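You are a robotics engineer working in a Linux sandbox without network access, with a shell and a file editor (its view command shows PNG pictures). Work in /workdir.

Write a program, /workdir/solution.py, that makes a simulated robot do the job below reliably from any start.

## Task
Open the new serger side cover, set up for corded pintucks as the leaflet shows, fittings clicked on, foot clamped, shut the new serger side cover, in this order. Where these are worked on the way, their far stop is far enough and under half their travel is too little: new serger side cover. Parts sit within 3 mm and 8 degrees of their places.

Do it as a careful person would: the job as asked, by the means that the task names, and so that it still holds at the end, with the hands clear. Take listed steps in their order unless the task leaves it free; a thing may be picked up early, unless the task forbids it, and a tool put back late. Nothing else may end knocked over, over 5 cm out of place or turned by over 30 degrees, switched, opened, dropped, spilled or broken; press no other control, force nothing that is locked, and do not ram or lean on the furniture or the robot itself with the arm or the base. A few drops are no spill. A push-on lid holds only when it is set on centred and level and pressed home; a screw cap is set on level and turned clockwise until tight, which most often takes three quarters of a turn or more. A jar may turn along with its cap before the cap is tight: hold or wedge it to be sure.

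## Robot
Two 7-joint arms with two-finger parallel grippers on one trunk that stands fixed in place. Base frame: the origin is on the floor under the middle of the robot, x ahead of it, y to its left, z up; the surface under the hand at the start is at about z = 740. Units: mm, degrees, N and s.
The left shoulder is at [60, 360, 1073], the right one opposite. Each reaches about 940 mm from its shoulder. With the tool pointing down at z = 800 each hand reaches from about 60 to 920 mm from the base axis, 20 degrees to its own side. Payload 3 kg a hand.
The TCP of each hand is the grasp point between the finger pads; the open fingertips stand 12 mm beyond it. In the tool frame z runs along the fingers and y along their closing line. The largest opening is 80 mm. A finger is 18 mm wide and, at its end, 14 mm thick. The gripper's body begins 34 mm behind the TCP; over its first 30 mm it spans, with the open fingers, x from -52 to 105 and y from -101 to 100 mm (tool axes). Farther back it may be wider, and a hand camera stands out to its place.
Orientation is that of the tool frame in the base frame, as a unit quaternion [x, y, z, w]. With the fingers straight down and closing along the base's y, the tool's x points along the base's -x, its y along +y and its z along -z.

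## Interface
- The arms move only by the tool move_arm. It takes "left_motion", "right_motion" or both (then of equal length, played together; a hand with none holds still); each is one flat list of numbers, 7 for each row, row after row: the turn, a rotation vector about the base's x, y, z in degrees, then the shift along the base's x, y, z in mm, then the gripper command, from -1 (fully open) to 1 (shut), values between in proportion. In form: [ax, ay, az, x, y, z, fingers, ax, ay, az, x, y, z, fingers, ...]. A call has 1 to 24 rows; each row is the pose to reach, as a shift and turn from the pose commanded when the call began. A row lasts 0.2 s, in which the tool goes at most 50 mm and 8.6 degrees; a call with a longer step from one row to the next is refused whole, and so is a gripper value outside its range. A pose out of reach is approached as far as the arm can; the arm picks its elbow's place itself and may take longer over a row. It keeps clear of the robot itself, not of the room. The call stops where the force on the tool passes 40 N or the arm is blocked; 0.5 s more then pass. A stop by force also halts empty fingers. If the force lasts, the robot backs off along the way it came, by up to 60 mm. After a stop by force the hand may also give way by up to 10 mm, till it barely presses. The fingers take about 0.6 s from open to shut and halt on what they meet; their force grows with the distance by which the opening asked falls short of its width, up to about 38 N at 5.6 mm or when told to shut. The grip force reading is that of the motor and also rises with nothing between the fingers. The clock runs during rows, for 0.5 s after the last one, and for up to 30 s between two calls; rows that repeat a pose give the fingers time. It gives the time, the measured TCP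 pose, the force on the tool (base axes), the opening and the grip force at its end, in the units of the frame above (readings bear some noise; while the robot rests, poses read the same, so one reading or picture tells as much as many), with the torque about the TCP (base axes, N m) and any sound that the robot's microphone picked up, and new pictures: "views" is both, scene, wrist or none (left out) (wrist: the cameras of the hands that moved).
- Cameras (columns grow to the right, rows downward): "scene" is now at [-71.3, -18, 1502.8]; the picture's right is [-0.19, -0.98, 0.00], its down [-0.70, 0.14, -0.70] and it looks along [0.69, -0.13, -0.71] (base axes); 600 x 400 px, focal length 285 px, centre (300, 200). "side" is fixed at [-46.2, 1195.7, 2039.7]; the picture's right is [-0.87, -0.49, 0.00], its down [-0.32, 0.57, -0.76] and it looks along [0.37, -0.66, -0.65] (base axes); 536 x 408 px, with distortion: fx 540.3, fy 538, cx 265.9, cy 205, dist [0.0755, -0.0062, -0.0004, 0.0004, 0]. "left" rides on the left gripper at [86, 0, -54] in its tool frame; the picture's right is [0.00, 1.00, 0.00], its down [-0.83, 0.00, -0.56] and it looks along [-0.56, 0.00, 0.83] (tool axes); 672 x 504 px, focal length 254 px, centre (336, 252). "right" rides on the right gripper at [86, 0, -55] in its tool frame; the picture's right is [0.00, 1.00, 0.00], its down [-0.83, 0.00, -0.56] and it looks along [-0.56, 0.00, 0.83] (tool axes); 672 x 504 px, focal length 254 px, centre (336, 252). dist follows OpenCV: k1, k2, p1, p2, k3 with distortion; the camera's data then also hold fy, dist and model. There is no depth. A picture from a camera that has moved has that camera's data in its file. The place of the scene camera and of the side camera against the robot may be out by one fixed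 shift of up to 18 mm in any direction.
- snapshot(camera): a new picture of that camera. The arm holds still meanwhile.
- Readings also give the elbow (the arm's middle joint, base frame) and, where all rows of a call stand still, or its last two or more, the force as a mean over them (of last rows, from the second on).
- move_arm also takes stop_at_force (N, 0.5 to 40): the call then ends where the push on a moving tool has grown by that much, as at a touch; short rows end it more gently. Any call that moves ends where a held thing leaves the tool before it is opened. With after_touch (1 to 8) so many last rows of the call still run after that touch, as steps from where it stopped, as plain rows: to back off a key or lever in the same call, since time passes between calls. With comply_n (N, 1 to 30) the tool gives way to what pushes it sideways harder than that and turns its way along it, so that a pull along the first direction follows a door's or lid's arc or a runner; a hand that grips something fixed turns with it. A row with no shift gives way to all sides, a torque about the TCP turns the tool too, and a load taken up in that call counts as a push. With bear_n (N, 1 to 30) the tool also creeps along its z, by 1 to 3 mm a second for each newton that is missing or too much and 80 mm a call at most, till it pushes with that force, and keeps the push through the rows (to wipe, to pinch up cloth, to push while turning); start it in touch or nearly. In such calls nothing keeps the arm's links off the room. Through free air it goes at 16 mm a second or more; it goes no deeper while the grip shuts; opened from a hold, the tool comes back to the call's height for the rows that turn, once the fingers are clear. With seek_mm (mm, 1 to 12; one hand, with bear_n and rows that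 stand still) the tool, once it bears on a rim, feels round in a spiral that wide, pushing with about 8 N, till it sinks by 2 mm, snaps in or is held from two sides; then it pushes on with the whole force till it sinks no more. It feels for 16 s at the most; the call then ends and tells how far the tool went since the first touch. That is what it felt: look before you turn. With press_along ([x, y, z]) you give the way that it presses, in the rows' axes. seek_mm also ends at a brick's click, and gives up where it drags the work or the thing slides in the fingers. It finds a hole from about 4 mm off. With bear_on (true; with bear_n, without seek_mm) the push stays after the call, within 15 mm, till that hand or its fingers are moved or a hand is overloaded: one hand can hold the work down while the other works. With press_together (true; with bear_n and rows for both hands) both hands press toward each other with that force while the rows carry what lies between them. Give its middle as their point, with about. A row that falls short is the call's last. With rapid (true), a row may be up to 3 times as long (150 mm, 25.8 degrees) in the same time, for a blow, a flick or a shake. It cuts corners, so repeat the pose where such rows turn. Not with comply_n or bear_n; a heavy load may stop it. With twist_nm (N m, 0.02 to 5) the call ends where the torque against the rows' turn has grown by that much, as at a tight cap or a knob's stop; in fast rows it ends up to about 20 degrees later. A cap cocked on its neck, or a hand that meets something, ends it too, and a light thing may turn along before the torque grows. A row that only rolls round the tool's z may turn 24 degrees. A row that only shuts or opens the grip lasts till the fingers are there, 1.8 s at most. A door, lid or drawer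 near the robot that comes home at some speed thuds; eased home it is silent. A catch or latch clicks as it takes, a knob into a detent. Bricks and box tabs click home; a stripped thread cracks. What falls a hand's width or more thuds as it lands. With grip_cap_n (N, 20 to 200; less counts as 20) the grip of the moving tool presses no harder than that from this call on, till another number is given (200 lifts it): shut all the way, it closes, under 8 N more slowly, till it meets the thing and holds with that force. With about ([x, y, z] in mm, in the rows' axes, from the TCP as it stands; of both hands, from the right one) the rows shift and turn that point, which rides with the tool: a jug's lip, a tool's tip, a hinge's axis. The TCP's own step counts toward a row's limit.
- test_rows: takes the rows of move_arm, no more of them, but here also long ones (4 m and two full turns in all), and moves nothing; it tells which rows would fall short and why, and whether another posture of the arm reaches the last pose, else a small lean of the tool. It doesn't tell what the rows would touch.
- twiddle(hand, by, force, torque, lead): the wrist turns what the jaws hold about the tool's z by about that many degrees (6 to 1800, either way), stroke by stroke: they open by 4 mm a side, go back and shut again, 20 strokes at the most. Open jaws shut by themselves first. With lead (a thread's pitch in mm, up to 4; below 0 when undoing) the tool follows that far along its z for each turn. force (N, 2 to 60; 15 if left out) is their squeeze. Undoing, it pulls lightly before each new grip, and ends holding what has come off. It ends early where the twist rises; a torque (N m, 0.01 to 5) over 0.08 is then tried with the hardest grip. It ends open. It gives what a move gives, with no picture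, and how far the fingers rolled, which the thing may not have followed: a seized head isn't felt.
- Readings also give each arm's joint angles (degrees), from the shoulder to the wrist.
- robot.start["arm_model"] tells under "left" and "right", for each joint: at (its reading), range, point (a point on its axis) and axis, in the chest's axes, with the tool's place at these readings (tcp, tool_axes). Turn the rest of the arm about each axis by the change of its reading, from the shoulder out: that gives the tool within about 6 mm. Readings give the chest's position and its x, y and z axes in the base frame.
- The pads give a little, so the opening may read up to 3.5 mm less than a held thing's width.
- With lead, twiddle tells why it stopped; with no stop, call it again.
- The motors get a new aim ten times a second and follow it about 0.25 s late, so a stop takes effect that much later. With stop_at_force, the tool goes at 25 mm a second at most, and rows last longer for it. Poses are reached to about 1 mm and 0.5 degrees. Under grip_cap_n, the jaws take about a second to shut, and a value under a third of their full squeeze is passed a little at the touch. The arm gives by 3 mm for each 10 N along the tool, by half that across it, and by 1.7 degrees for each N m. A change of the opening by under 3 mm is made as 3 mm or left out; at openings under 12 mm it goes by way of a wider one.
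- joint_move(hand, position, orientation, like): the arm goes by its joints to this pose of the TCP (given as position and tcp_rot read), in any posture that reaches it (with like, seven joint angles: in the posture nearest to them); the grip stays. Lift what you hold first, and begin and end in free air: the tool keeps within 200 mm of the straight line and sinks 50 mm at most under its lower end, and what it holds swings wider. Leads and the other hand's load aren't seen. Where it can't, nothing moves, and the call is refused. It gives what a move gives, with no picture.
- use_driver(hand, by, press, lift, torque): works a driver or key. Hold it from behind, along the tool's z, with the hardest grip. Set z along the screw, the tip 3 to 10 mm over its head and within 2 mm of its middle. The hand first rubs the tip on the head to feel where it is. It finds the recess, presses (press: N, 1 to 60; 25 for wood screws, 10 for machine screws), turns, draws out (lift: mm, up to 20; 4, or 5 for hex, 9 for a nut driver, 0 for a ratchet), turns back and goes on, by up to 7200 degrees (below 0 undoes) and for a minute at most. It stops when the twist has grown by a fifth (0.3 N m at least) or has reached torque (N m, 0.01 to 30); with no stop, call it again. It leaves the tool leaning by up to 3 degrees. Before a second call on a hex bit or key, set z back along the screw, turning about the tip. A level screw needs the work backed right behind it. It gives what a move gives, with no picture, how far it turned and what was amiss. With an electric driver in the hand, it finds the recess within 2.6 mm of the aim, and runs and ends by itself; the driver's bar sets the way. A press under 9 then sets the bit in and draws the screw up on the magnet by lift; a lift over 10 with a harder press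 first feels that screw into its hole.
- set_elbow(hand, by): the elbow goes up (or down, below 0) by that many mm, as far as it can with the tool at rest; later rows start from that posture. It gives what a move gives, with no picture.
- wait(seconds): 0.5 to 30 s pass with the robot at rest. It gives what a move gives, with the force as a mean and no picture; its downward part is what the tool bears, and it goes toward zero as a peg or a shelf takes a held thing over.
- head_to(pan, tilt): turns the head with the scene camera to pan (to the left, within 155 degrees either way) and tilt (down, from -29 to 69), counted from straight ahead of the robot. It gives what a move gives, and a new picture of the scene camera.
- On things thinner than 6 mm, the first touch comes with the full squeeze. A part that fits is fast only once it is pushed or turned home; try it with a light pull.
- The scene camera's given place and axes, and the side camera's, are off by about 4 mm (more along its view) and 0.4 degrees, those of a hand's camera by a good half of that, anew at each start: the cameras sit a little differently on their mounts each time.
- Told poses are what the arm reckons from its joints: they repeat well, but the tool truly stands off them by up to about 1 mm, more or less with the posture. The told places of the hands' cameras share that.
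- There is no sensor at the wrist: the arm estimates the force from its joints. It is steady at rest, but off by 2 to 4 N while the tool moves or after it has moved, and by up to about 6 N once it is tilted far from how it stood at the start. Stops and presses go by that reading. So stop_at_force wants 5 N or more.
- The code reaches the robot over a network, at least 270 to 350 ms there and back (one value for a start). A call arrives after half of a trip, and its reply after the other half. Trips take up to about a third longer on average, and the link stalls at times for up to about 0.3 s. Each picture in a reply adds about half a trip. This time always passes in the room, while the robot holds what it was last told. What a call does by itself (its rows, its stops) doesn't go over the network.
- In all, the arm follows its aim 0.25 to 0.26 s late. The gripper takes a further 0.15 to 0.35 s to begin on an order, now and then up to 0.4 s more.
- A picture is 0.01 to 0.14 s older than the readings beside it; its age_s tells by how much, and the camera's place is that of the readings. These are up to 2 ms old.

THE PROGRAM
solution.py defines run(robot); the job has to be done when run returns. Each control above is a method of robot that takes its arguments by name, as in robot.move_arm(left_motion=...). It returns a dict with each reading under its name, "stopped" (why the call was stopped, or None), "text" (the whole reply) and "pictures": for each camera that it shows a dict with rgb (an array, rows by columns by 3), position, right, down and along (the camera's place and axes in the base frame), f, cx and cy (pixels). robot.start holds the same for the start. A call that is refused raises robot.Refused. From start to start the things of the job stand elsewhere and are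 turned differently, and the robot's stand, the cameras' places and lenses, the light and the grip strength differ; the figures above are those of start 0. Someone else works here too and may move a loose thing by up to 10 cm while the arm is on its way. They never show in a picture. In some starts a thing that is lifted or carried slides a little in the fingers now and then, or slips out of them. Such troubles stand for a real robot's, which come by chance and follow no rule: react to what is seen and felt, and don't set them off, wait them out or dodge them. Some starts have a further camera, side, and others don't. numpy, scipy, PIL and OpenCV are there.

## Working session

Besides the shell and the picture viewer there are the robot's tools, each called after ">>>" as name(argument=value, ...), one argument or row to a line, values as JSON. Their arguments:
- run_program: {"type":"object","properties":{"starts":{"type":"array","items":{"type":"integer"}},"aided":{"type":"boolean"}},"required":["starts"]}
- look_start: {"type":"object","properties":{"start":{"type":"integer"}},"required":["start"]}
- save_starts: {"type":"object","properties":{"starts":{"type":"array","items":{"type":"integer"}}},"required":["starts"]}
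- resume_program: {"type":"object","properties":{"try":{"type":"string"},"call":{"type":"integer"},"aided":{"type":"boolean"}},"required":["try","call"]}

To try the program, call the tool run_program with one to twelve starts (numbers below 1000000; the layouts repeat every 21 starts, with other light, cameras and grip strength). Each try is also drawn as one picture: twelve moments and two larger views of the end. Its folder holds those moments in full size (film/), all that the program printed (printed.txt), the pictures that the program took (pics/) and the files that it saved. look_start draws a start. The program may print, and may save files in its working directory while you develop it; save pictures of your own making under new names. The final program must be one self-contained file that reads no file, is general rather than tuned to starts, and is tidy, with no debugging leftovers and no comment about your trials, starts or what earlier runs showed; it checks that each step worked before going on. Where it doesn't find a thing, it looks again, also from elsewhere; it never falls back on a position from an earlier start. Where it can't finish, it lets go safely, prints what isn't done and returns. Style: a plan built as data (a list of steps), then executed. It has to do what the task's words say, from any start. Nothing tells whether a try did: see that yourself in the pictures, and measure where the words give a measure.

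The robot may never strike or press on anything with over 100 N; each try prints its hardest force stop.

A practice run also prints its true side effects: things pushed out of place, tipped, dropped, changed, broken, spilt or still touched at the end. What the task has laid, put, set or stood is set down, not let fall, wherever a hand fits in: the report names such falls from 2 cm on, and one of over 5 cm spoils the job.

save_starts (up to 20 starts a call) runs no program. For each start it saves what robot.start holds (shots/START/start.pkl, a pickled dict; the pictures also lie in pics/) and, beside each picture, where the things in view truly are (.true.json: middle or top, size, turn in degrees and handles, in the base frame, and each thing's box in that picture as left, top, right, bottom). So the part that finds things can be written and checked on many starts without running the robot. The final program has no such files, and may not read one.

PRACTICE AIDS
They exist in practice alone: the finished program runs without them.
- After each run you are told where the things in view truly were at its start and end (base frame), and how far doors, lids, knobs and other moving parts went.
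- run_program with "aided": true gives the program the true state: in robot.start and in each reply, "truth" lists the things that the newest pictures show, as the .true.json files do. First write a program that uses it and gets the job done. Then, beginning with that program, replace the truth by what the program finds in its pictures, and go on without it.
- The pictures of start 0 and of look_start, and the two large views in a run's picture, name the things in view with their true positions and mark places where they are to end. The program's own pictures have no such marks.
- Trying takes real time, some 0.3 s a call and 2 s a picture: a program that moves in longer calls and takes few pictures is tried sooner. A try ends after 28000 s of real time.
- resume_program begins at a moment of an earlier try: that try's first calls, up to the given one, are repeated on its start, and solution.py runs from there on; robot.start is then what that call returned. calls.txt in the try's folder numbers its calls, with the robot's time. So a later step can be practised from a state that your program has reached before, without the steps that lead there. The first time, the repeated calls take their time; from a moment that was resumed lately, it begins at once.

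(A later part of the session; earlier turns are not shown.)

```bash
cd /workdir && cat src/h_bench.py src/i_stance.py
```

```text
# ---------------------------------------------------------------- what stands where

REACH = (vec(150, -1100), vec(1150, 900))
SURE = 0.62


def around(centre, radius, spacing):
    places = grid(centre[:2] - radius, centre[:2] + radius, spacing).reshape(-1, 3)
    return places[np.linalg.norm((places - centre)[:, :2], axis=1) <= radius]


def crossings(found):
    """The points in the room that matched pixels show."""
    points = [np.empty((0, 3))]
    for a, here, b, there in found:
        rays_a, rays_b = a.rays(here), b.rays(there)
        across = np.cross(rays_a, rays_b)
        good = (np.abs(passing(a, here, b, there)) < 0.6) & (np.linalg.norm(across, axis=1) > 0.15)
        depths = np.sum(np.cross(b.pose.p - a.pose.p, rays_b) * across, 1) / (np.sum(across ** 2, 1) + 1e-9)
        points.append((a.pose.p + rays_a * depths[:, None])[good & (depths > 0)])
    return np.vstack(points)


def in_stand(bar):
    return bar.upright and bar.p[2] < TABLE + 25


def fit_in_stand(views, stand):
    """Fits the wooden stand, and then the thread bar in it, which leans a little toward its long arm: (support, pose)."""
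    near = [stand.shifted(by) for by in (0 * Z, *rings((5, 0), (10, 0), count=5))]
    stands, stand = best_fit(views, STAND.shape, near, STAND.leeway(stand), reaches=(5, 3, 2, 1.5))
    score, pose = best_fit(views, BAR_IN_STAND, [stand @ Pose(10 * Z, turn(Y, 0.5))], (0.1, 0.1, 0.1, 0.1, 0.1, 3),
                           reaches=(6, 4, 3, 2, 2))
    return score * (stands > SURE), pose


def tees(points, count=6):
    """The poses of the thread bar in which it best follows a cloud of points, from threes of them drawn at random."""
    if len(points) < 30:
        return []
    a, b, c = points[CHANCE.integers(len(points), size=(3, 20000))]
    along = unit(b - a + 1e-6)
    joints = a + along * np.sum((c - a) * along, 1, keepdims=True)
    stem, span, *arms = (np.linalg.norm(run, axis=1) for run in (joints - c, b - a, a - joints, b - joints))
    fitting = (stem > 50) & (stem < 180) & (span > 70) & (np.maximum(*arms) < 175)
    along, joints, up = along[fitting], joints[fitting], unit((joints - c)[fitting])
    probes = joints[:, None] + np.concatenate([along[:, None] * np.linspace(-85, 165, 18)[:, None],
                                               up[:, None] * np.linspace(-170, -15, 12)[:, None]], 1)
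    scores = np.maximum(1 - cKDTree(points).query(probes, distance_upper_bound=10)[0] / 10, 0).mean(1)
    return [placed(np.c_[along[k], np.cross(up[k], along[k]), up[k]], joints[k], 174 * Z) for k in np.argsort(-scores)[:count]]


class Spot:
    """The poses in which a part rests or may rest somewhere, the things under it, and the lift that frees it.

    The offset is where it is let go, in its own frame at rest: a little higher or at a lean, where no hand fits in else.
    """

    def __init__(self, poses, ground, rise, cost=0.0, offset=ORIGIN):
        self.poses, self.ground, self.rise, self.cost, self.offset = poses, ground, rise, cost, offset
        self.floor = {"bed": BED, "deck": DECK}.get(ground[0], TABLE) - 0.5

    def raised(self, by):
        return Spot(self.poses, self.ground, self.rise - by, 6 + by / 15, Pose(by * Z))

    def leaning(self, offset, cost):
        return Spot(self.poses, self.ground, self.rise, self.cost + cost, offset)


class Bench:
    """The serger, its parts and all else on the table, as last seen."""

    def __init__(self):
        kinds = {"guide": GUIDE, "foot": FOOT, "reel": REEL, "cap": CAP, "bar": BAR, "stand": STAND,
                 **{f"holder {k}": HOLDER for k in (1, 2, 3)},
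                 **{f"{colour} cone": cone_kind(colour) for colour in ("orange", "yellow", "blue")}}
        self.parts = {name: Part(name, kind) for name, kind in kinds.items()}
        self.serger, self.plate, self.cover, self.clutter, self.bare = None, None, 0.0, [], None

    def cover_frame(self, angle):
        return self.serger @ Pose(HINGE, turn(X, -angle))

    def things(self):
        """The solids of everything, by name."""
        things = {"table": [Block((*REACH[0], TABLE - 40), (*REACH[1], TABLE))], "clutter": self.clutter}
        if self.serger:
            things.update({name: [solid.moved(self.serger)] for name, solid in SERGER_BODY.items()})
            things.update({name: [solid.moved(self.cover_frame(self.cover))] for name, solid in COVER_BODY.items()})
        return {**things, **{name: part.solids() for name, part in self.parts.items() if part.pose}}

    def solids(self, *without):
        return [solid for name, solids in self.things().items() if name not in without for solid in solids]

    def named(self, *names):
        return [solid for name, solids in self.things().items() if name in names for solid in solids]

    def lacking(self, parts):
        other = copy.copy(self)
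        other.parts = {name: part for name, part in self.parts.items() if part not in parts}
        return other

    def spot_of(self, part):
        pose, kind = part.located().pose, part.kind
        height, poses = kind.lowest(pose), all_round(pose, part.middle(), 5) if kind.any_yaw(pose.R) else [pose]
        if kind is BAR and pose.upright:
            return Spot(poses, ("stand", "table"), 75) if in_stand(pose) else Spot(poses, ("mast",), 0)
        if height < BED - 10:
            return Spot(poses, ("table",), 160 if kind.is_round else 45)
        if height < DECK - 10:
            return Spot(poses, ("bed", "cover top"), 12)
        pins = [k for k, pin in enumerate(PINS) if np.linalg.norm(self.serger.local(pose.p)[:2] - pin) < 6]
        return Spot(poses, self.seat(pins[0], height).ground if pins else ("deck",), max(PIN_TOP + 10 - height, 20))

    def seat(self, pin, height):
        """The spot on one of the pins, over whatever is on it already."""
        pose = self.serger @ level(*PINS[pin], height)
        below = [name for name, part in self.parts.items()
                 if not part.loose and np.linalg.norm((part.pose.p - pose.p)[:2]) < 10]
        return Spot(all_round(pose, pose.p, 5), (f"pin {pin}", "deck", *below), PIN_TOP + 10 - height)

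    def free_places(self, low, high, wanted, avoid=()):
        """Places on bare table between two corners, the free ones near the wanted one first."""
        places = grid(low, high, 20).reshape(-1, 3) + TABLE * Z
        points = self.serger.at(places)
        bare = ndimage.map_coordinates(self.bare, (points[:, :2] - REACH[0]).T / 10, order=1)
        room = distances([*self.solids("table"), *avoid], points + 30 * Z, 110.0)
        scores = np.minimum(3 * bare, room) - 0.1 * np.linalg.norm(places[:, :2] - wanted, axis=1)
        return points[np.argsort(-scores)][:12]

    def find_serger(self, views):
        """From its red label, with its front turned any way toward the robot."""
        label, rough = Shape([LABEL]), Shape([LABEL], SERGER.edges)
        for pose, in likely(views, label, [level(0, 0, 0)], grid(*REACH, 5).reshape(-1, 3), 8):
            starts = [spun(pose, yaw, pose.at(label.middle)) for yaw in range(-72, 73, 8)]
            _, pose = best_fit(views, rough, starts, (10, 10, 0, 0, 0, 5), reaches=(10, 6, 3))
            pose, shares = fit(views, SERGER, pose, (5, 5, 0, 0, 0, 2))
            if support(shares) > SURE:
                self.serger = pose
                return
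        raise Trouble("the serger isn't to be seen")

    def sightings(self, kind, views, places, turns, heights, count=6):
        """Where a kind of part seems to rest over the places, in these turns: (support, pose), the best first."""
        found, machine = [], self.named(*SERGER_BODY, *COVER_BODY)
        for R, height in itertools.product(turns, heights):
            ledges = self.named("deck") if height > BED else self.named("bed", "cover top")
            raised = distances(ledges, places + (np.clip(height, BED, DECK) - 4) * Z) < 0
            attitudes = kind.attitudes(R, height)
            groups = likely(views, kind.shape, attitudes, places[raised == (height >= BED)], count)
            found += search(views, kind.shape, groups, kind.leeway(attitudes[0]), machine)
        return sorted(found, key=lambda pair: -pair[0] - 0.04 * pair[1].upright)

    def candidates(self, part, views, places, fallen=False):
        """The poses in which a part seems to rest over the places, where no other one is; the likeliest first."""
        kind, upright = part.kind, [np.eye(3)]
        if kind is BAR:
            stands = self.sightings(STAND, views, places, upright, [TABLE], 10)[:4]
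            found = [self.refit(part, views, stand @ level(0, 0, 10, yaw)) for _, stand in stands for yaw in (0, 180)]
            found += self.stray_bars(views, places) if fallen else []
        else:
            found = self.sightings(kind, views, places, upright, kind.heights)
            if fallen:
                found += self.sightings(kind, views, places, kind.falls, [TABLE], 4)
                found += self.sightings(kind, views, places, upright + kind.falls, [BED, DECK], 2)
                found += [self.refit(part, views, self.serger @ level(*pin, height)) for pin, height in self.seats(kind)]
        if part.pose:
            found.append(self.refit(part, views, part.pose))
        others = [other.middle() for other in self.parts.values() if other.pose and other is not part and other.kind is not STAND]
        centre, poses = places.mean(0), []
        for score, pose in sorted(found, key=lambda pair: 3e-4 * np.linalg.norm((pair[1].p - centre)[:2]) * fallen -
                                  pair[0] - 0.04 * pair[1].upright):
            middle = pose.at(kind.shape.middle)
            if score > SURE and all(np.linalg.norm(middle - other) > 20 for other in others):
                poses.append(pose)
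                others.append(middle)
        return poses

    def find(self, part, views, places, fallen=False):
        poses = self.candidates(part, views, places, fallen)
        if poses:
            self.note(part, poses[0])
        return bool(poses)

    def note(self, part, pose):
        part.pose = pose
        if part.kind is BAR and in_stand(pose):
            self.parts["stand"].pose = level(*pose.p[:2], TABLE, pose.yaw)

    @staticmethod
    def seats(kind):
        """The pins that a kind of part goes on, and how high it sits there."""
        if kind in (REEL, CAP):
            return [(PINS[3], DECK + 36 * (kind is CAP))]
        return [(pin, DECK + 4 * (kind is not HOLDER)) for pin in PINS[:3] if kind.is_round]

    def stray_bars(self, views, places):
        """Where the thread bar seems to be: in the mast, or anywhere among what is new in the views."""
        in_mast = [self.serger @ level(*MAST, MAST_TOP - BAR_DEPTH, yaw) for yaw in range(0, 360, 10)]
        found = [best_fit(views, BAR.shape, in_mast, (0.5, 0.5, 1, 0.5, 0.5, 5), reaches=(8, 4, 2, 2))]
        for pose in tees(self.novelties(views, places)):
            near = [view for view in views if view.shows(view.project(pose.at(150 * Z)))]
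            found.append(best_fit(near, BAR.shape, [pose], (5, 5, 5, 3, 3, 3), reaches=(6, 4, 3, 2, 1.5)))
        return found

    def novelties(self, views, places):
        """Points over the places that several views show as new, apart from the things that are known."""
        cells = (places[:, None] + np.arange(TABLE + 4, MAST_TOP + 100, 5)[:, None] * Z).reshape(-1, 3)
        votes, known = np.zeros(len(cells), np.int8), self.named(*self.parts, *COVER_BODY)
        for view in (view for view in views if "new" in view.masks):
            votes += view.shows(view.project(cells), view.masks["new"] & ~view.covered_by(known))
        return cells[votes >= 4][distances(self.solids("table", "clutter"), cells[votes >= 4]) > 0]

    def floor_at(self, point):
        """How high the top is that lies under a point."""
        return next((top for top, names in ((DECK, ["deck"]), (BED, ["bed", "cover top"]))
                     if point[2] > top and distances(self.named(*names), vec(*point[:2], top - 4)) < 0), TABLE)

    def find_all(self, views):
        """Finds the serger, and then the parts as they stand at first: the foot is near the guide."""
        self.find_serger(views)
        guide = self.parts["guide"]
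        for part in self.parts.values():
            areas = [(self.serger.at((0, -200, 0)), radius, 5) for radius in (560, 800)]
            if part.kind is FOOT:
                areas = [(guide.pose.p, radius, 2.5) for radius in (80, 180) if guide.pose]
            if part.kind is not STAND:
                any(self.find(part, views, around(*area)) for area in areas)

    def lies_open(self, part, view):
        """Whether a view should show the part, if it is still where it was."""
        points = part.pose.at(part.kind.shape.corners)
        return (view.shows(view.project(points)).mean() > 0.85 and np.linalg.norm(view.pose.p - part.pose.p) < 450 and
                in_sight(view, points.mean(0), self.solids(part.name, "table", "stand", "clutter"), 6))

    @staticmethod
    def refit(part, views, pose, reaches=(12, 6, 3, 2, 2)):
        if part.kind is BAR and in_stand(pose):
            return fit_in_stand(views, level(*pose.p[:2], TABLE, pose.yaw))
        leeway = (0.5, 0.5, 1, 0.5, 0.5, 5) if part.kind is BAR and pose.upright else part.kind.leeway(pose)
        return best_fit(views, part.kind.shape, [pose], leeway, reaches=reaches)

    def measure(self, part, views, reaches=(12, 6, 3, 2, 2), least=SURE):
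        """Fits a part anew where it was last seen. False if it isn't there."""
        score, pose = self.refit(part, views, part.pose, reaches)
        if score > least:
            self.note(part, pose)
        return score > least

    def review(self, view):
        """Follows up the loose parts that a view no longer shows in their places. Returns their names."""
        moved = []
        for part in self.parts.values():
            if part.loose and part.pose and part.kind.is_round and self.lies_open(part, view):
                before, (colour, points) = part.pose, part.kind.shape.pieces[0]
                if view.tinted(colour, before.at(0.8 * points + 0.2 * points.mean(0))).mean() < 0.45:
                    if not (self.measure(part, [view]) or self.find(part, [view], around(before.p, 130, 4))):
                        part.unplace()
                    if part.pose and np.linalg.norm(part.pose.p - before.p) < 6:
                        part.pose = before
                    else:
                        moved.append(part.name)
        return moved

    def find_plate(self, view):
        """Notes the serger's frame as one close view of the needle plate shows it."""
        frame, shares = fit([view], PLATE, self.serger, (2, 2, 1, 0, 0, 0.5), reaches=(5, 3, 2, 1.5))
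        self.plate = frame if support(shares) > SURE else self.serger

    def map_clutter(self, views, found):
        """Maps what else stands on the table: by where no bare top is seen, and by matched pixels."""
        cells, known = grid(*REACH, 10), self.solids("table", "clutter")
        levels = TABLE + np.arange(0, 230, 12.0)
        points = cells[:, :, None] + levels[:, None] * Z
        bare, filled = np.zeros((2, *points.shape[:-1]))
        for view in views:
            free, rgb = view.clear & ~view.covered_by(known), view.raw / view.white
            plain = (rgb.min(-1) > 0.45) & (np.ptp(rgb, axis=-1) < 0.2 * rgb.max(-1))
            pixels = view.project(points)
            bare += view.shows(pixels, plain & free)
            filled += view.shows(pixels, ~plain & free)
        table = ndimage.binary_opening((bare[..., 0] >= 2) & (bare[..., 0] > 2 * filled[..., 0]), iterations=2)
        hidden = bare[..., 0] + filled[..., 0] < 2
        top = ndimage.binary_fill_holes(ndimage.binary_closing(table | hidden, iterations=4))
        stacked = np.cumprod((filled >= 2) & (filled > 2.5 * bare), -1).sum(-1) * ndimage.binary_erosion(top)
        heights = ndimage.grey_dilation(np.where(stacked > 3, TABLE + 12.0 * stacked, 0), 3)
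        spots = crossings(found)
        spots = spots[(spots[:, 2] > TABLE + 25) & (spots[:, 2] < MAST_TOP) &
                      ((spots[:, :2] > REACH[0]) & (spots[:, :2] < REACH[1])).all(1)]
        spots = spots[distances(known, spots) > 20]
        spots = spots[cKDTree(spots).query_ball_point(spots, 30, return_length=True) >= 6]
        printed = np.zeros_like(heights)
        np.maximum.at(printed, tuple(np.int32((spots[:, :2] - REACH[0]) / 10 + 0.5).T), spots[:, 2] + 25)
        disc = np.linalg.norm(grid((-3, -3), (3, 3), 1), axis=-1) < 3.3
        beside_known = distances(known, cells + (TABLE + 20) * Z, 60.0) < 50
        heights = np.maximum(heights * ~beside_known, ndimage.grey_dilation(printed, footprint=disc))
        self.clutter, self.bare = [Relief(cells, heights)], ndimage.distance_transform_edt(table, 10)


# ---------------------------------------------------------------- choosing how to carry a part

ROOMY, GOOD, TIGHT = 12.0, 6.0, 1.0
BED_CORNER = (-102, -156, BED)
Stance = collections.namedtuple("Stance", "score hand spot grasp place pose loaded empty")
Stance.__doc__ = """A hand at a spot: the part's place, the tool's pose, and its shifts from there with and without the part."""
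Leg = collections.namedtuple("Leg", "merit part take leave")
NO_LEG = Leg(-np.inf, None, None, None)


class Chooser:
    """Finds the roomiest way to carry a part, as the bench stands now. With a whim, it may choose another."""

    def __init__(self, bench, hands, whim=0.0):
        self.bench, self.hands, self.whim = bench, hands, whim
        self.solids, self.named = functools.cache(bench.solids), functools.cache(bench.named)
        for method in (self.grasps, self.stance, self.ways_off, self.table_places):
            setattr(self, method.__name__, functools.cache(method))

    def grasps(self, part, spot):
        """The grasps that suit a part as it rests, with the fingers no lower than the floor."""
        pose = spot.poses[0]
        return [grasp.altered(dip * pose.R[2], self.whim * CHANCE.random())
                for grasp in (part.kind.grasps if pose.upright else part.kind.fall_grasps)
                if (dip := grasp.dip(pose, spot.floor)) < 13]

    def ways_off(self, part, spot):
        """Rows of shifts that free a part, the plainest first: straight up, or first aside along the table."""
        if spot.ground != ("table",):
            return [[spot.rise * Z]]
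        balls, solids = carried(part.kind.balls, spot.poses[0]), self.solids(part.name, *spot.ground)
        ways = []
        for aside in [0 * Z, *rings((20, 4), (45, 4), (80, 4), (130, 4), count=12)]:
            way = [aside, aside + spot.rise * Z][not aside.any():]
            room = clearance(solids, swept(balls, shifts_along(way)), ROOMY)
            if room.min() > min(room[0], GOOD) - 1:
                ways.append((min(room[-3:].min(), GOOD) - 0.03 * np.linalg.norm(aside), way))
        return [way for _, way in sorted(ways, key=lambda pair: -pair[0])]

    @staticmethod
    def ways_clear(part, tool, opening, up):
        """The ways, up or back, by which the open hand gets clear of a part, each with the room for its palm."""
        for way in (55 * up, -55 * tool.R[:, 2]):
            bodies = swept(carried(hand_balls(opening), tool), shifts_along([way]))
            if clearance(part.kind.body, bodies).min() > 0.5:
                yield 2 * clearance(part.kind.body, bodies[:, :len(PALM)]).min(), way

    def stance(self, hand, part, spot, grasp):
        """The roomiest stance that an arm can take at a spot with a grasp, or None."""
        up, drop = spot.poses[0].R[2], grasp.dip(spot.poses[0] @ spot.offset, spot.floor)
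        tool = (spot.offset @ grasp).shifted(drop * up)
        places = sorted((place for place in spot.poses if hand.chain.spare(place @ tool) > 2),
                        key=lambda place: abs(wrapped(heading(place.R @ tool.R[:, 1]) - 90 - hand.middle)))
        if not places or drop > 10:
            return None
        solids, ground = self.solids(part.name, *spot.ground), self.named(*spot.ground)
        own, poses = hand_balls(grasp.opening), [place @ tool for place in places]
        bodies = np.array([carried(own, pose) for pose in poses])
        bounds = np.min([clearance(solids, bodies, ROOMY), 2 * clearance(ground, bodies[:, :len(PALM)], ROOMY),
                         [hand.chain.spare(pose) for pose in poses]], axis=0) - drop / 3
        best, least = None, TIGHT
        outs = list(self.ways_clear(part, tool, grasp.opening, up)) if bounds.max() > least else []
        for k in np.argsort(-bounds.round(), kind="stable") if outs else ():
            if bounds[k] < least + 0.5:
                break

            def roomiest(ways):
                found = (0.0, None)
                for limit, way in ways:
                    room = min(clearance(solids, swept(bodies[k], shifts_along(way)), ROOMY).min(), limit, bounds[k],
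                               hand.chain.spare(poses[k].shifted(way[-1])))
                    found = (room, way) if room > found[0] else found
                    if room > bounds[k] - 2:
                        break
                return found
            score, empty = roomiest((limit, [places[k].R @ way]) for limit, way in outs)
            if score > least:
                score, loaded = roomiest((score, way) for n, way in enumerate(self.ways_off(part, spot))
                                         if n < 4 or unit(way[0])[:2] @ poses[k].R[:2, 2] < -0.9 * math.hypot(*poses[k].R[:2, 2]))
            if score > least:
                score = min(score, hand.arm_room(solids + ground, [poses[k].shifted(by) for by in (*empty, 0 * Z, *loaded)]))
            if score > least:
                best, least = Stance(score, hand, spot, grasp, places[k], poses[k], loaded, empty[0]), score
        return best

    def leg(self, part, source, spots_for, least=-np.inf):
        """The best single carry from the source to one of the spots that a function gives for each grasp."""
        enough = ROOMY - 1 if part.kind.is_round and source.poses[0].upright else GOOD
        best, options = NO_LEG._replace(merit=least), []
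        for hand in self.hands:
            across = abs(source.poses[0].p[1] - hand.home.p[1])
            options += [(grasp.cost + spot.cost + max(0.0, across - 500) / 100, across, hand, grasp, spot)
                        for grasp in self.grasps(part, source) for spot in spots_for(grasp)]
        for cost, _, hand, grasp, spot in sorted(options, key=lambda option: option[:2]):
            if best.merit >= enough - cost:
                break
            take = self.stance(hand, part, source, grasp)
            leave = take and take.score - cost > best.merit and self.stance(hand, part, spot, grasp.straight)
            if leave and leave.score - cost > best.merit:
                best = Leg(min(take.score, leave.score) - cost, part, take, leave)
        return best if best.part else NO_LEG

    def table_places(self, part):
        """Free places on the table beside the serger, on the part's side but away from it."""
        away = [Post(part.middle() - 100 * Z, 200, 60)]
        if self.bench.serger.local(part.middle())[1] > -100:
            return self.bench.free_places((-260, 120), (260, 420), (-60, 220), away)
        return self.bench.free_places((-320, -700), (260, -200), (-80, -470), away)

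    def stops(self, part, R, step=15):
        """Spots where a part can be put down on its way, turned so: on the bed's corner and on the table."""
        kind, stops = part.kind, []
        for point, ground in [(self.bench.serger.at(BED_CORNER), "bed")] * (kind is not BAR) + [
                (place, "table") for place in self.table_places(part)[:1]]:
            poses = all_round(kind.resting(R, point), point, step)
            rooms = clearance(self.solids(part.name, ground), [carried(kind.balls, pose) for pose in poses])
            if rooms.max() > GOOD and np.linalg.norm(part.middle() - point) > 60:
                stops.append(Spot([pose for pose, room in zip(poses, rooms) if room > GOOD], (ground,), 25))
        return stops

    def way_stops(self, part):
        """Stops that leave a part standing or lying as it is; one for each yaw, where that matters."""
        for R in [np.eye(3)] if part.pose.upright and part.kind is not BAR else part.kind.falls:
            if part.kind.any_yaw(R):
                yield from self.stops(part, R)
            else:
                yield from (Spot([pose], stop.ground, stop.rise) for stop in self.stops(part, R, 45) for pose in stop.poses)

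    def direct(self, part, source, targets, least):
        """The best single carry to a target or, for a fallen part, to where it stands again."""
        if source.poses[0].upright or part.kind is BAR:
            return self.leg(part, source, lambda grasp: targets, least)
        stops = self.stops(part, np.eye(3))

        def leaning(grasp):
            axis, tilt = unit(np.cross(Z, grasp.R[:, 2]) + 1e-6 * grasp.R[:, 1]), math.degrees(math.acos(-grasp.R[2, 2]))
            for lean in {0, *(vec(0.4, 0.7, 1) * part.kind.steady // 10 * 10)}:
                if tilt - lean < 105:
                    cost = 4 * lean / part.kind.steady + max(0, tilt - lean - 65) / 12
                    yield from (stop.leaning(part.kind.resting(turn(axis, lean), 0 * Z), cost) for stop in stops)
        return self.leg(part, source, leaning, least)

    def first_leg(self, parts, targets):
        """The first leg of the best way to bring one of the parts on, directly or by way of a stop."""
        sources, best = {part: self.bench.spot_of(part) for part in parts}, NO_LEG
        for part, source in sources.items():
            best = max(best, self.direct(part, source, targets, best.merit), key=lambda leg: leg.merit)
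        for part, source in sources.items():
            for stop in self.way_stops(part) if source.rise else ():
                if best.merit >= GOOD - 2 - 3 * (not part.pose.upright):
                    return best
                leg = self.leg(part, source, lambda grasp: [stop], best.merit + 2)
                if leg.part and (onward := self.direct(part, stop, targets, best.merit + 2)).part:
                    best = leg._replace(merit=min(leg.merit, onward.merit) - 1.5)
        return best

    def next_leg(self, parts, targets):
        """The next carry on the way of one of the parts to a target; it may be that of a neighbour, to make room."""
        parts = [part for part in parts if part.located().pose.upright] or parts[:1]
        leg = self.first_leg(parts, targets)
        room, part = leg.take.score if leg.part else 0.0, leg.part or parts[0]
        neighbours = sorted((other for other in self.bench.parts.values() if other.loose and other.kind.is_round and
                             other.pose and other not in parts and np.linalg.norm(other.middle() - part.middle()) < 250),
                            key=lambda other: np.linalg.norm(other.middle() - part.middle()))[:4]
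        for group in [[other] for other in neighbours] + [neighbours] if room < GOOD / 2 and neighbours else ():
            freed = Chooser(self.bench.lacking(group), self.hands).first_leg(parts, targets)
            for other in group if freed.part and freed.take.score > room + 2 else ():
                aside = self.aside(other, part)
                if aside.merit > 0:
                    return aside
        if leg.part is None:
            raise Trouble(f"no hand can bring the {part.name} to its place")
        return leg

    def aside(self, part, other):
        """The best carry of a part to a free place on the table, away from another one."""
        places = self.bench.free_places((-320, -700), (260, -200), (-80, -470), [Post(other.pose.p, 100, 130)])[:4]
        spots = [Spot(all_round(part.kind.resting(part.pose.R, place), place, 15), ("table",), 160) for place in places]
        return self.leg(part, self.bench.spot_of(part), lambda grasp: spots)

    def ways_down(self, hand, part, grasp):
        """The stances in which a hand can put down what it holds: standing, or else lying."""
        for R in [np.eye(3)] * (part.kind is not BAR) + part.kind.falls:
            yield from filter(None, (self.stance(hand, part, stop, grasp) for stop in self.stops(part, R)[::-1]))
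```

```bash
cd /workdir && cat src/j_work.py
```

```text
# ---------------------------------------------------------------- the moves that the steps are made of

OUTLOOKS = {
    "left": [(430, 330, 1220, -10, 8), (380, 90, 1200, 15, 22), (620, 230, 1220, 20, -20), (620, 440, 1200, -60, 10),
             (680, 300, 1200, -105, -8)],
    "right": [(430, -450, 1220, 5, 8), (380, -190, 1200, -5, 22), (660, -380, 1220, -30, -20),
              (560, -750, 1200, -20, 10), (620, -620, 1200, 60, 10), (700, -500, 1200, 105, -8)]}
AIMS = [(35, 0, 55), (35, 0, 110), (-50, 0, 140)]
NOOKS = [(-90, -250, TABLE), (-165, -100, TABLE), (0, -350, TABLE), (110, -385, TABLE), (225, -270, TABLE),
         (170, -110, TABLE), (20, -130, BED), (-70, -70, BED), (120, -230, DECK), (0, 110, TABLE)]


def way_in(stance):
    """Where a loaded hand begins to take a stance, and the poses from there on."""
    first, *rest = (stance.pose.shifted(by) for by in reversed(stance.loaded))
    return first, [*rest, stance.pose]


class Hold:
    """A part in a hand, how it lies in the tool's frame, and the stances in which it could be put back."""

    def __init__(self, hand, part, meant, *back):
        """The pads have centred the part, even if the tool is not quite where it was meant to be."""
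        self.hand, self.part, self.gap, self.back = hand, part, hand.gap, back
        self.settle((hand.pose.inverse() @ part.pose).shifted(-hand.pose.local(meant.p)[1] * Y))
        part.unplace()

    def settle(self, pose):
        self.pose, self.hand.load = pose, carried(self.part.kind.balls, pose)

    def is_lost(self):
        return self.hand.load is NO_LOAD or self.hand.gap < self.gap / 2

    def grasp(self):
        tool = self.pose.inverse()
        return Grasp(tool.R, tool.at(PAD_MIDDLE), self.gap)

    def tool_for(self, leave):
        """The tool's pose that brings the part where a stance lets it go, as it lies in the fingers now."""
        return leave.pose @ leave.grasp.straight.inverse() @ self.pose.inverse()

    def check(self):
        """Looks at the part in the fingers, and follows up any slide; the fingers hide too much of the smallest ones."""
        if self.is_lost():
            raise Trouble(f"the {self.part.name} has slipped out of the fingers")
        if self.part.kind in (FOOT, GUIDE):
            return
        view, tool, shape = self.hand.look(), self.hand.pose, self.part.kind.shape
        still, _ = best_fit([view], shape, [tool @ self.pose], (0.4, 0.4, 0.4, 0.2, 0.2, 0.2), reaches=(3, 2))
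        starts = [tool @ Pose((0, 0, 0), turn(Y, lean)) @ self.pose for lean in (0, -6, 6)]
        slides = [0 * Z, -4 * Z, -8 * Z, *np.outer((4, 8, 13, 19), tool.R[:, 2])]
        score, pose = best_fit([view], shape, [start.shifted(by) for start in starts for by in slides],
                               (2, 0.5, 2, 0.5, 3, 0.5), axes=tool.R, reaches=(6, 4, 2, 2))
        if score > max(still + 0.2, SURE):
            self.settle(tool.inverse() @ pose)
        if self.part.kind is BAR and (tool @ self.pose).upright:
            self.sight_tip(view)

    def sight_tip(self, view):
        """The stem's sides tell in which direction its tip lies from the camera, and its end how far away."""
        pose = self.hand.pose @ self.pose
        sight = unit((pose.p - view.pose.p) * (1, 1, 0))
        starts = [pose.shifted(by * np.cross(sight, Z)) for by in (0, -2, 2, -4, 4)]
        score, pose = best_fit([view], STEM, starts, (1, 1, 0, 0, 0, 0), reaches=(3, 2, 1.5))
        end = end_of_rod(view, pose.at(45 * Z), pose.p)
        if end is not None and abs(farther := (view.at_height(end, pose.p[2]) - pose.p) @ sight + 3) < 15:
            pose = pose.shifted(farther * sight)
        if score > SURE:
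            self.settle(self.hand.pose.inverse() @ pose)


class Worker:
    """Both hands at the bench."""

    def __init__(self, robot):
        self.rig, self.bench, self.hold, self.first_views, self.whim = Rig(robot), Bench(), None, [], 0.0
        self.left, self.right, self.parts = self.rig.left, self.rig.right, self.bench.parts

    def on_serger(self, u, v, z, azimuth, tilt, tip=PAD_TIP):
        return self.bench.serger @ placed(pointing(azimuth, tilt), vec(u, v, z), tip)

    def other(self, hand):
        return self.right if hand is self.left else self.left

    def obstacles(self, hand, *without):
        return self.bench.solids(*without) + [self.other(hand).bulk()]

    def chooser(self):
        return Chooser(self.bench, (self.right, self.left), self.whim)

    def handiest(self, way):
        """The hand whose arm takes a way most easily."""
        return max((self.left, self.right), key=lambda hand: max(
            (merit for merit, *_ in hand.postures_for(self.bench.solids(), way)), default=-np.inf))

    def try_travel(self, hand, goal, then=()):
        """Goes to a pose from which the ones after it can be reached. False if there is no way."""
        solids = self.obstacles(hand)
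        route = hand.plan(solids, goal, then)
        if route:
            hand.take_route(solids, route)
        return route is not None

    def park(self, hand):
        if np.linalg.norm(hand.pose.p - hand.home.p) > 10 and not self.try_travel(hand, hand.home):
            raise Trouble(f"the {hand.side} hand finds no way back")

    def travel(self, hand, goal, then=()):
        self.park(self.other(hand))
        if not self.try_travel(hand, goal, then):
            raise Trouble(f"the {hand.side} hand finds no way")

    def open_to(self, hand, opening):
        """Sets the opening of the empty hand; at its home, if there is no room for that where it is."""
        if opening > hand.gap and clearance(self.obstacles(hand), carried(hand_balls(opening), hand.pose)) < 3:
            self.park(hand)
        if opening != hand.opening:
            hand.grip(opening)

    def look_round(self, shift=0 * Z):
        """Views of the table from above."""
        views = []
        for hand in (self.left, self.right):
            self.open_to(hand, OPEN)
            self.park(self.other(hand))
            for *place, azimuth, tilt in OUTLOOKS[hand.side]:
                if self.try_travel(hand, Pose(place, pointing(azimuth, tilt)).shifted(shift)):
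                    views.append(hand.look())
        return views

    def look_at(self, point, size, count):
        """Close views of something at a point, from directions well apart."""
        views, machine = [], self.bench.named(*SERGER_BODY, *COVER_BODY)
        for hand in sorted((self.left, self.right), key=lambda hand: np.linalg.norm(hand.home.p - point)):
            for aim, tilt, roll in itertools.product(AIMS, (0, 30, -30, -60), (-45, 0, 45, -90, 90, -135, 135)):
                pose = placed(pointing(hand.middle + roll * hand.chain.handed, tilt), point, aim + size / 2 * Z)
                eye = pose.at(HAND_CAMERA.p)
                if (len(views) < count and all(unit(eye - point) @ unit(view.pose.p - point) < 0.85 for view in views) and
                        hand.chain.spare(pose) > 0 and unhidden(eye, point + 10 * Z, machine)):
                    self.open_to(hand, OPEN)
                    self.park(self.other(hand))
                    if self.try_travel(hand, pose):
                        views.append(hand.look())
        return views

    def spot(self, part, point, count=2):
        """Finds a part from close by, round a point. False if it isn't there."""
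        views = self.look_at(point, part.kind.size, count)
        if not (part.pose and part.pose.upright and self.bench.measure(part, views, least=0.8) or
                self.bench.find(part, views, around(point, 130, 3), True)):
            part.pose = None
        return part.pose is not None

    def inspect(self, part):
        part.seen = part.middle()
        self.spot(part, part.seen)
        part.located()

    def follow_up(self, hand, part, pose):
        """Measures a part where it should be now: from where the hand is, or else from other sides."""
        part.pose = pose
        if not self.bench.measure(part, [hand.look()]):
            self.inspect(part)

    def review(self, view):
        moved = self.bench.review(view)
        if moved:
            raise Trouble(f"no longer in its place: {', '.join(moved)}")
        return view

    def approach(self, part, take):
        """Brings the empty hand before a part, measuring it anew on the way. Returns the pose to grip it in."""
        hand, entry, views = take.hand, take.pose.shifted(take.empty), []
        part.pose = take.place
        self.open_to(hand, take.grasp.opening)
        self.park(self.other(hand))
        if any(self.try_travel(hand, entry.shifted(far), [entry, take.pose])
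               for far in (take.empty + 40 * Z, 90 * Z, 1.5 * take.empty)):
            views.append(self.review(hand.look()))
        self.travel(hand, entry, [take.pose, *(take.pose.shifted(by) for by in take.loaded)])
        views.append(self.review(hand.look()))
        if not self.bench.measure(part, views[-1:]) or not self.bench.measure(part, views, (3, 2, 2)):
            self.inspect(part)
            raise Trouble(f"the {part.name} wasn't seen as expected")
        change = take.place.inverse() @ part.pose
        if max(np.linalg.norm(change.p), np.linalg.norm(rotation_vector(change.R))) > 6:
            raise Trouble(f"the {part.name} has moved")
        pose = part.pose @ take.grasp
        hand.go_exactly(pose.shifted(take.empty), step=10)
        return pose

    @contextlib.contextmanager
    def reaching_in(self, hand, *way_out):
        """However the work inside ends, the hand opens as before and comes out, unless it has taken a part.

        The way out is made of poses, or of shifts from where the hand then is.
        """
        opening = hand.opening
        try:
            yield
        finally:
            if self.hold is None:
                hand.grip(opening)
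                hand.go(*(leg if isinstance(leg, Pose) else hand.aim.shifted(leg)
                          for leg in way_out or [hand.aim.backed(45)]), step=10)

    def close_on(self, hand, what, gap):
        hand.grip(0)
        if abs(hand.gap - gap) > 0.1 * gap + 2:
            raise Trouble(f"the fingers have missed the {what}")

    def let_go(self, opening, *way_out):
        hand, part = self.hold.hand, self.hold.part
        part.pose, hand.load, self.hold = hand.pose @ self.hold.pose, NO_LOAD, None
        hand.grip(opening)
        hand.must_go(*way_out, step=10)

    def set_down(self, goal, height=20.0, slack=3.0):
        """Lowers the held part from over its place till it stands. Returns how high it has come to rest."""
        hand = self.hold.hand
        hand.go_exactly(goal.shifted(height * Z), step=10)
        hand.touch(goal.shifted(-slack * Z), 4 if height > 20 else 2)
        return hand.pose.p[2] - goal.p[2]

    def feel_in(self, goal, height):
        """Feels round for the hole that the held part has missed, and lowers it to the goal."""
        hand = self.hold.hand
        hand.play([hand.aim] * 2, bear_n=10, seek_mm=5, press_along=[0, 0, -1])
        hand.aim = hand.pose
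        goal = Pose((*hand.pose.p[:2], goal.p[2]), goal.R)
        if hand.pose.p[2] - goal.p[2] < height - 1.5:
            hand.touch(goal.shifted(-3 * Z))
        return hand.pose.p[2] - goal.p[2]

    def pick(self, part, take):
        hand, pose = take.hand, self.approach(part, take)
        with self.reaching_in(hand, hand.aim):
            if hand.touch(pose, 6, 12) > 3:
                raise Trouble(f"something is in the way to the {part.name}")
            self.close_on(hand, part.name, take.grasp.gap)
            part.pose = pose @ take.grasp.straight.inverse()
            self.hold = Hold(hand, part, pose, take)
        hand.must_go(*[hand.aim.shifted(by) for by in take.loaded], step=12)

    def press_on(self, hand, top):
        """Presses down with the tips of the shut fingers, from just over a pose. True if something has snapped home."""
        hand.go_exactly(top.shifted(5 * Z), step=5)
        with self.reaching_in(hand, top.shifted(25 * Z)):
            hand.touch(top.shifted(-5 * Z), 1, 5)
            return hand.press()

    def onto_flat(self, leave):
        goal = self.hold.tool_for(leave)
        for by in leave.loaded[:0:-1]:
            leave.hand.must_go(goal.shifted(by), goal.shifted(leave.loaded[0]), step=12)
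        self.set_down(goal, min(leave.spot.rise - 3, 15), 4)

    def onto_pin(self, leave):
        goal, rise = self.hold.tool_for(leave), leave.spot.rise
        height = self.set_down(goal, rise - 4, 3 if leave.spot.offset is ORIGIN else 0)
        if height > 6 and self.feel_in(goal, height) > 6:
            leave.hand.go(goal.shifted(rise * Z), step=10)
            raise Trouble(f"the {self.hold.part.name} doesn't go down on its pin")

    def into_mast(self, leave):
        """The stem's tip is least sure along the line of sight, so the tries are spread along that first."""
        hand, rise = leave.hand, leave.spot.rise
        sight = unit((leave.place.p - hand.pose.at(HAND_CAMERA.p)) * (1, 1, 0))
        for offset in (*np.outer((0, 3.5, -3.5, 7, -7), sight), *np.outer((3.5, -3.5), np.cross(sight, Z))):
            goal = self.hold.tool_for(leave).shifted(offset)
            if -4 < self.set_down(goal, rise - 10, 7) < 8:
                return
            hand.must_go(goal.shifted(rise * Z), step=10)
            self.hold.check()
        raise Trouble("the thread bar doesn't go into the mast")

    def put(self, leave, snaps=False):
        """Brings the held part to a spot, lets it go there, and measures where it has come to rest."""
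        hand, part, ground = leave.hand, self.hold.part, leave.spot.ground[0]
        self.travel(hand, *way_in(leave))
        self.hold.check()
        (self.into_mast if ground == "mast" else self.onto_pin if ground.startswith("pin") else self.onto_flat)(leave)
        snapped = not snaps or hand.press()
        self.let_go(leave.grasp.opening, hand.pose.shifted(leave.empty))
        self.follow_up(hand, part, leave.place)
        if not snapped:
            raise Trouble(f"the {part.name} hasn't snapped on")

    def bring(self, parts, targets, snaps=False):
        """Brings one of the parts to one of the targets, in as many carries as it takes. Returns that part."""
        for _ in range(8):
            there = [part for part in parts if not snaps and part.is_at(targets[0].poses[0], 4)]
            if there:
                return there[0]
            _, part, take, leave = self.chooser().next_leg(parts, targets)
            self.pick(part, take)
            self.put(leave, snaps and leave.spot in targets)
            if leave.spot in targets:
                if not part.is_at(leave.place, 4 if leave.spot.ground[0] != "bed" else 12):
                    raise Trouble(f"the {part.name} doesn't stand where it was put")
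                return part
        raise Trouble(f"the {parts[0].name} doesn't get to its place")

    def seek(self, part, views):
        """Looks closely wherever the views suggest that a lost part is, and then where they can't see."""
        for pose in self.bench.candidates(part, views, around(part.seen, 500, 5), True)[:4]:
            self.bench.note(part, pose)
            if self.spot(part, part.middle()):
                return
        nooks = self.bench.serger.at(NOOKS)
        below = vec(*part.seen[:2], min(part.seen[2], self.bench.floor_at(part.seen) + 10))
        for point in [below, *sorted(nooks, key=lambda nook: np.linalg.norm((nook - part.seen)[:2]))]:
            if self.spot(part, point, 1) and self.spot(part, part.middle()):
                return

    def search(self):
        """Looks the table over again, for what is lost and for whatever that has hit."""
        views = self.look_round()
        for view in views:
            view.compare(min(self.first_views, key=lambda first: np.linalg.norm(first.pose.p - view.pose.p)))
        for part in self.parts.values():
            if part.loose and part.pose and part.kind not in (FOOT, GUIDE, STAND) and not self.bench.measure(part, views):
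                part.unplace()
        for part in sorted(self.parts.values(), key=lambda part: -part.kind.size):
            if part.pose is None and part.kind is not STAND:
                self.seek(part, views)

    def free_hands(self):
        """Puts down what is held, at the first free place that there is a way to, or else where it was taken from."""
        hold = self.hold
        if hold and hold.is_lost():
            hold.part.seen = hold.hand.pose.at(hold.pose.at(hold.part.kind.shape.middle))
            hold.hand.load, self.hold = NO_LOAD, None
        elif hold:
            stances = itertools.chain(self.chooser().ways_down(hold.hand, hold.part, hold.grasp()), hold.back)
            leave = next((leave for leave in stances if self.try_travel(hold.hand, *way_in(leave))), None)
            if leave is None:
                raise Trouble(f"there is no place to put the {hold.part.name} down")
            self.put(leave)

    def recover(self):
        """After a trouble: frees the hands, and finds again what has been lost sight of."""
        self.free_hands()
        if self.first_views and any(part.pose is None for part in self.parts.values()):
            self.search()
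```

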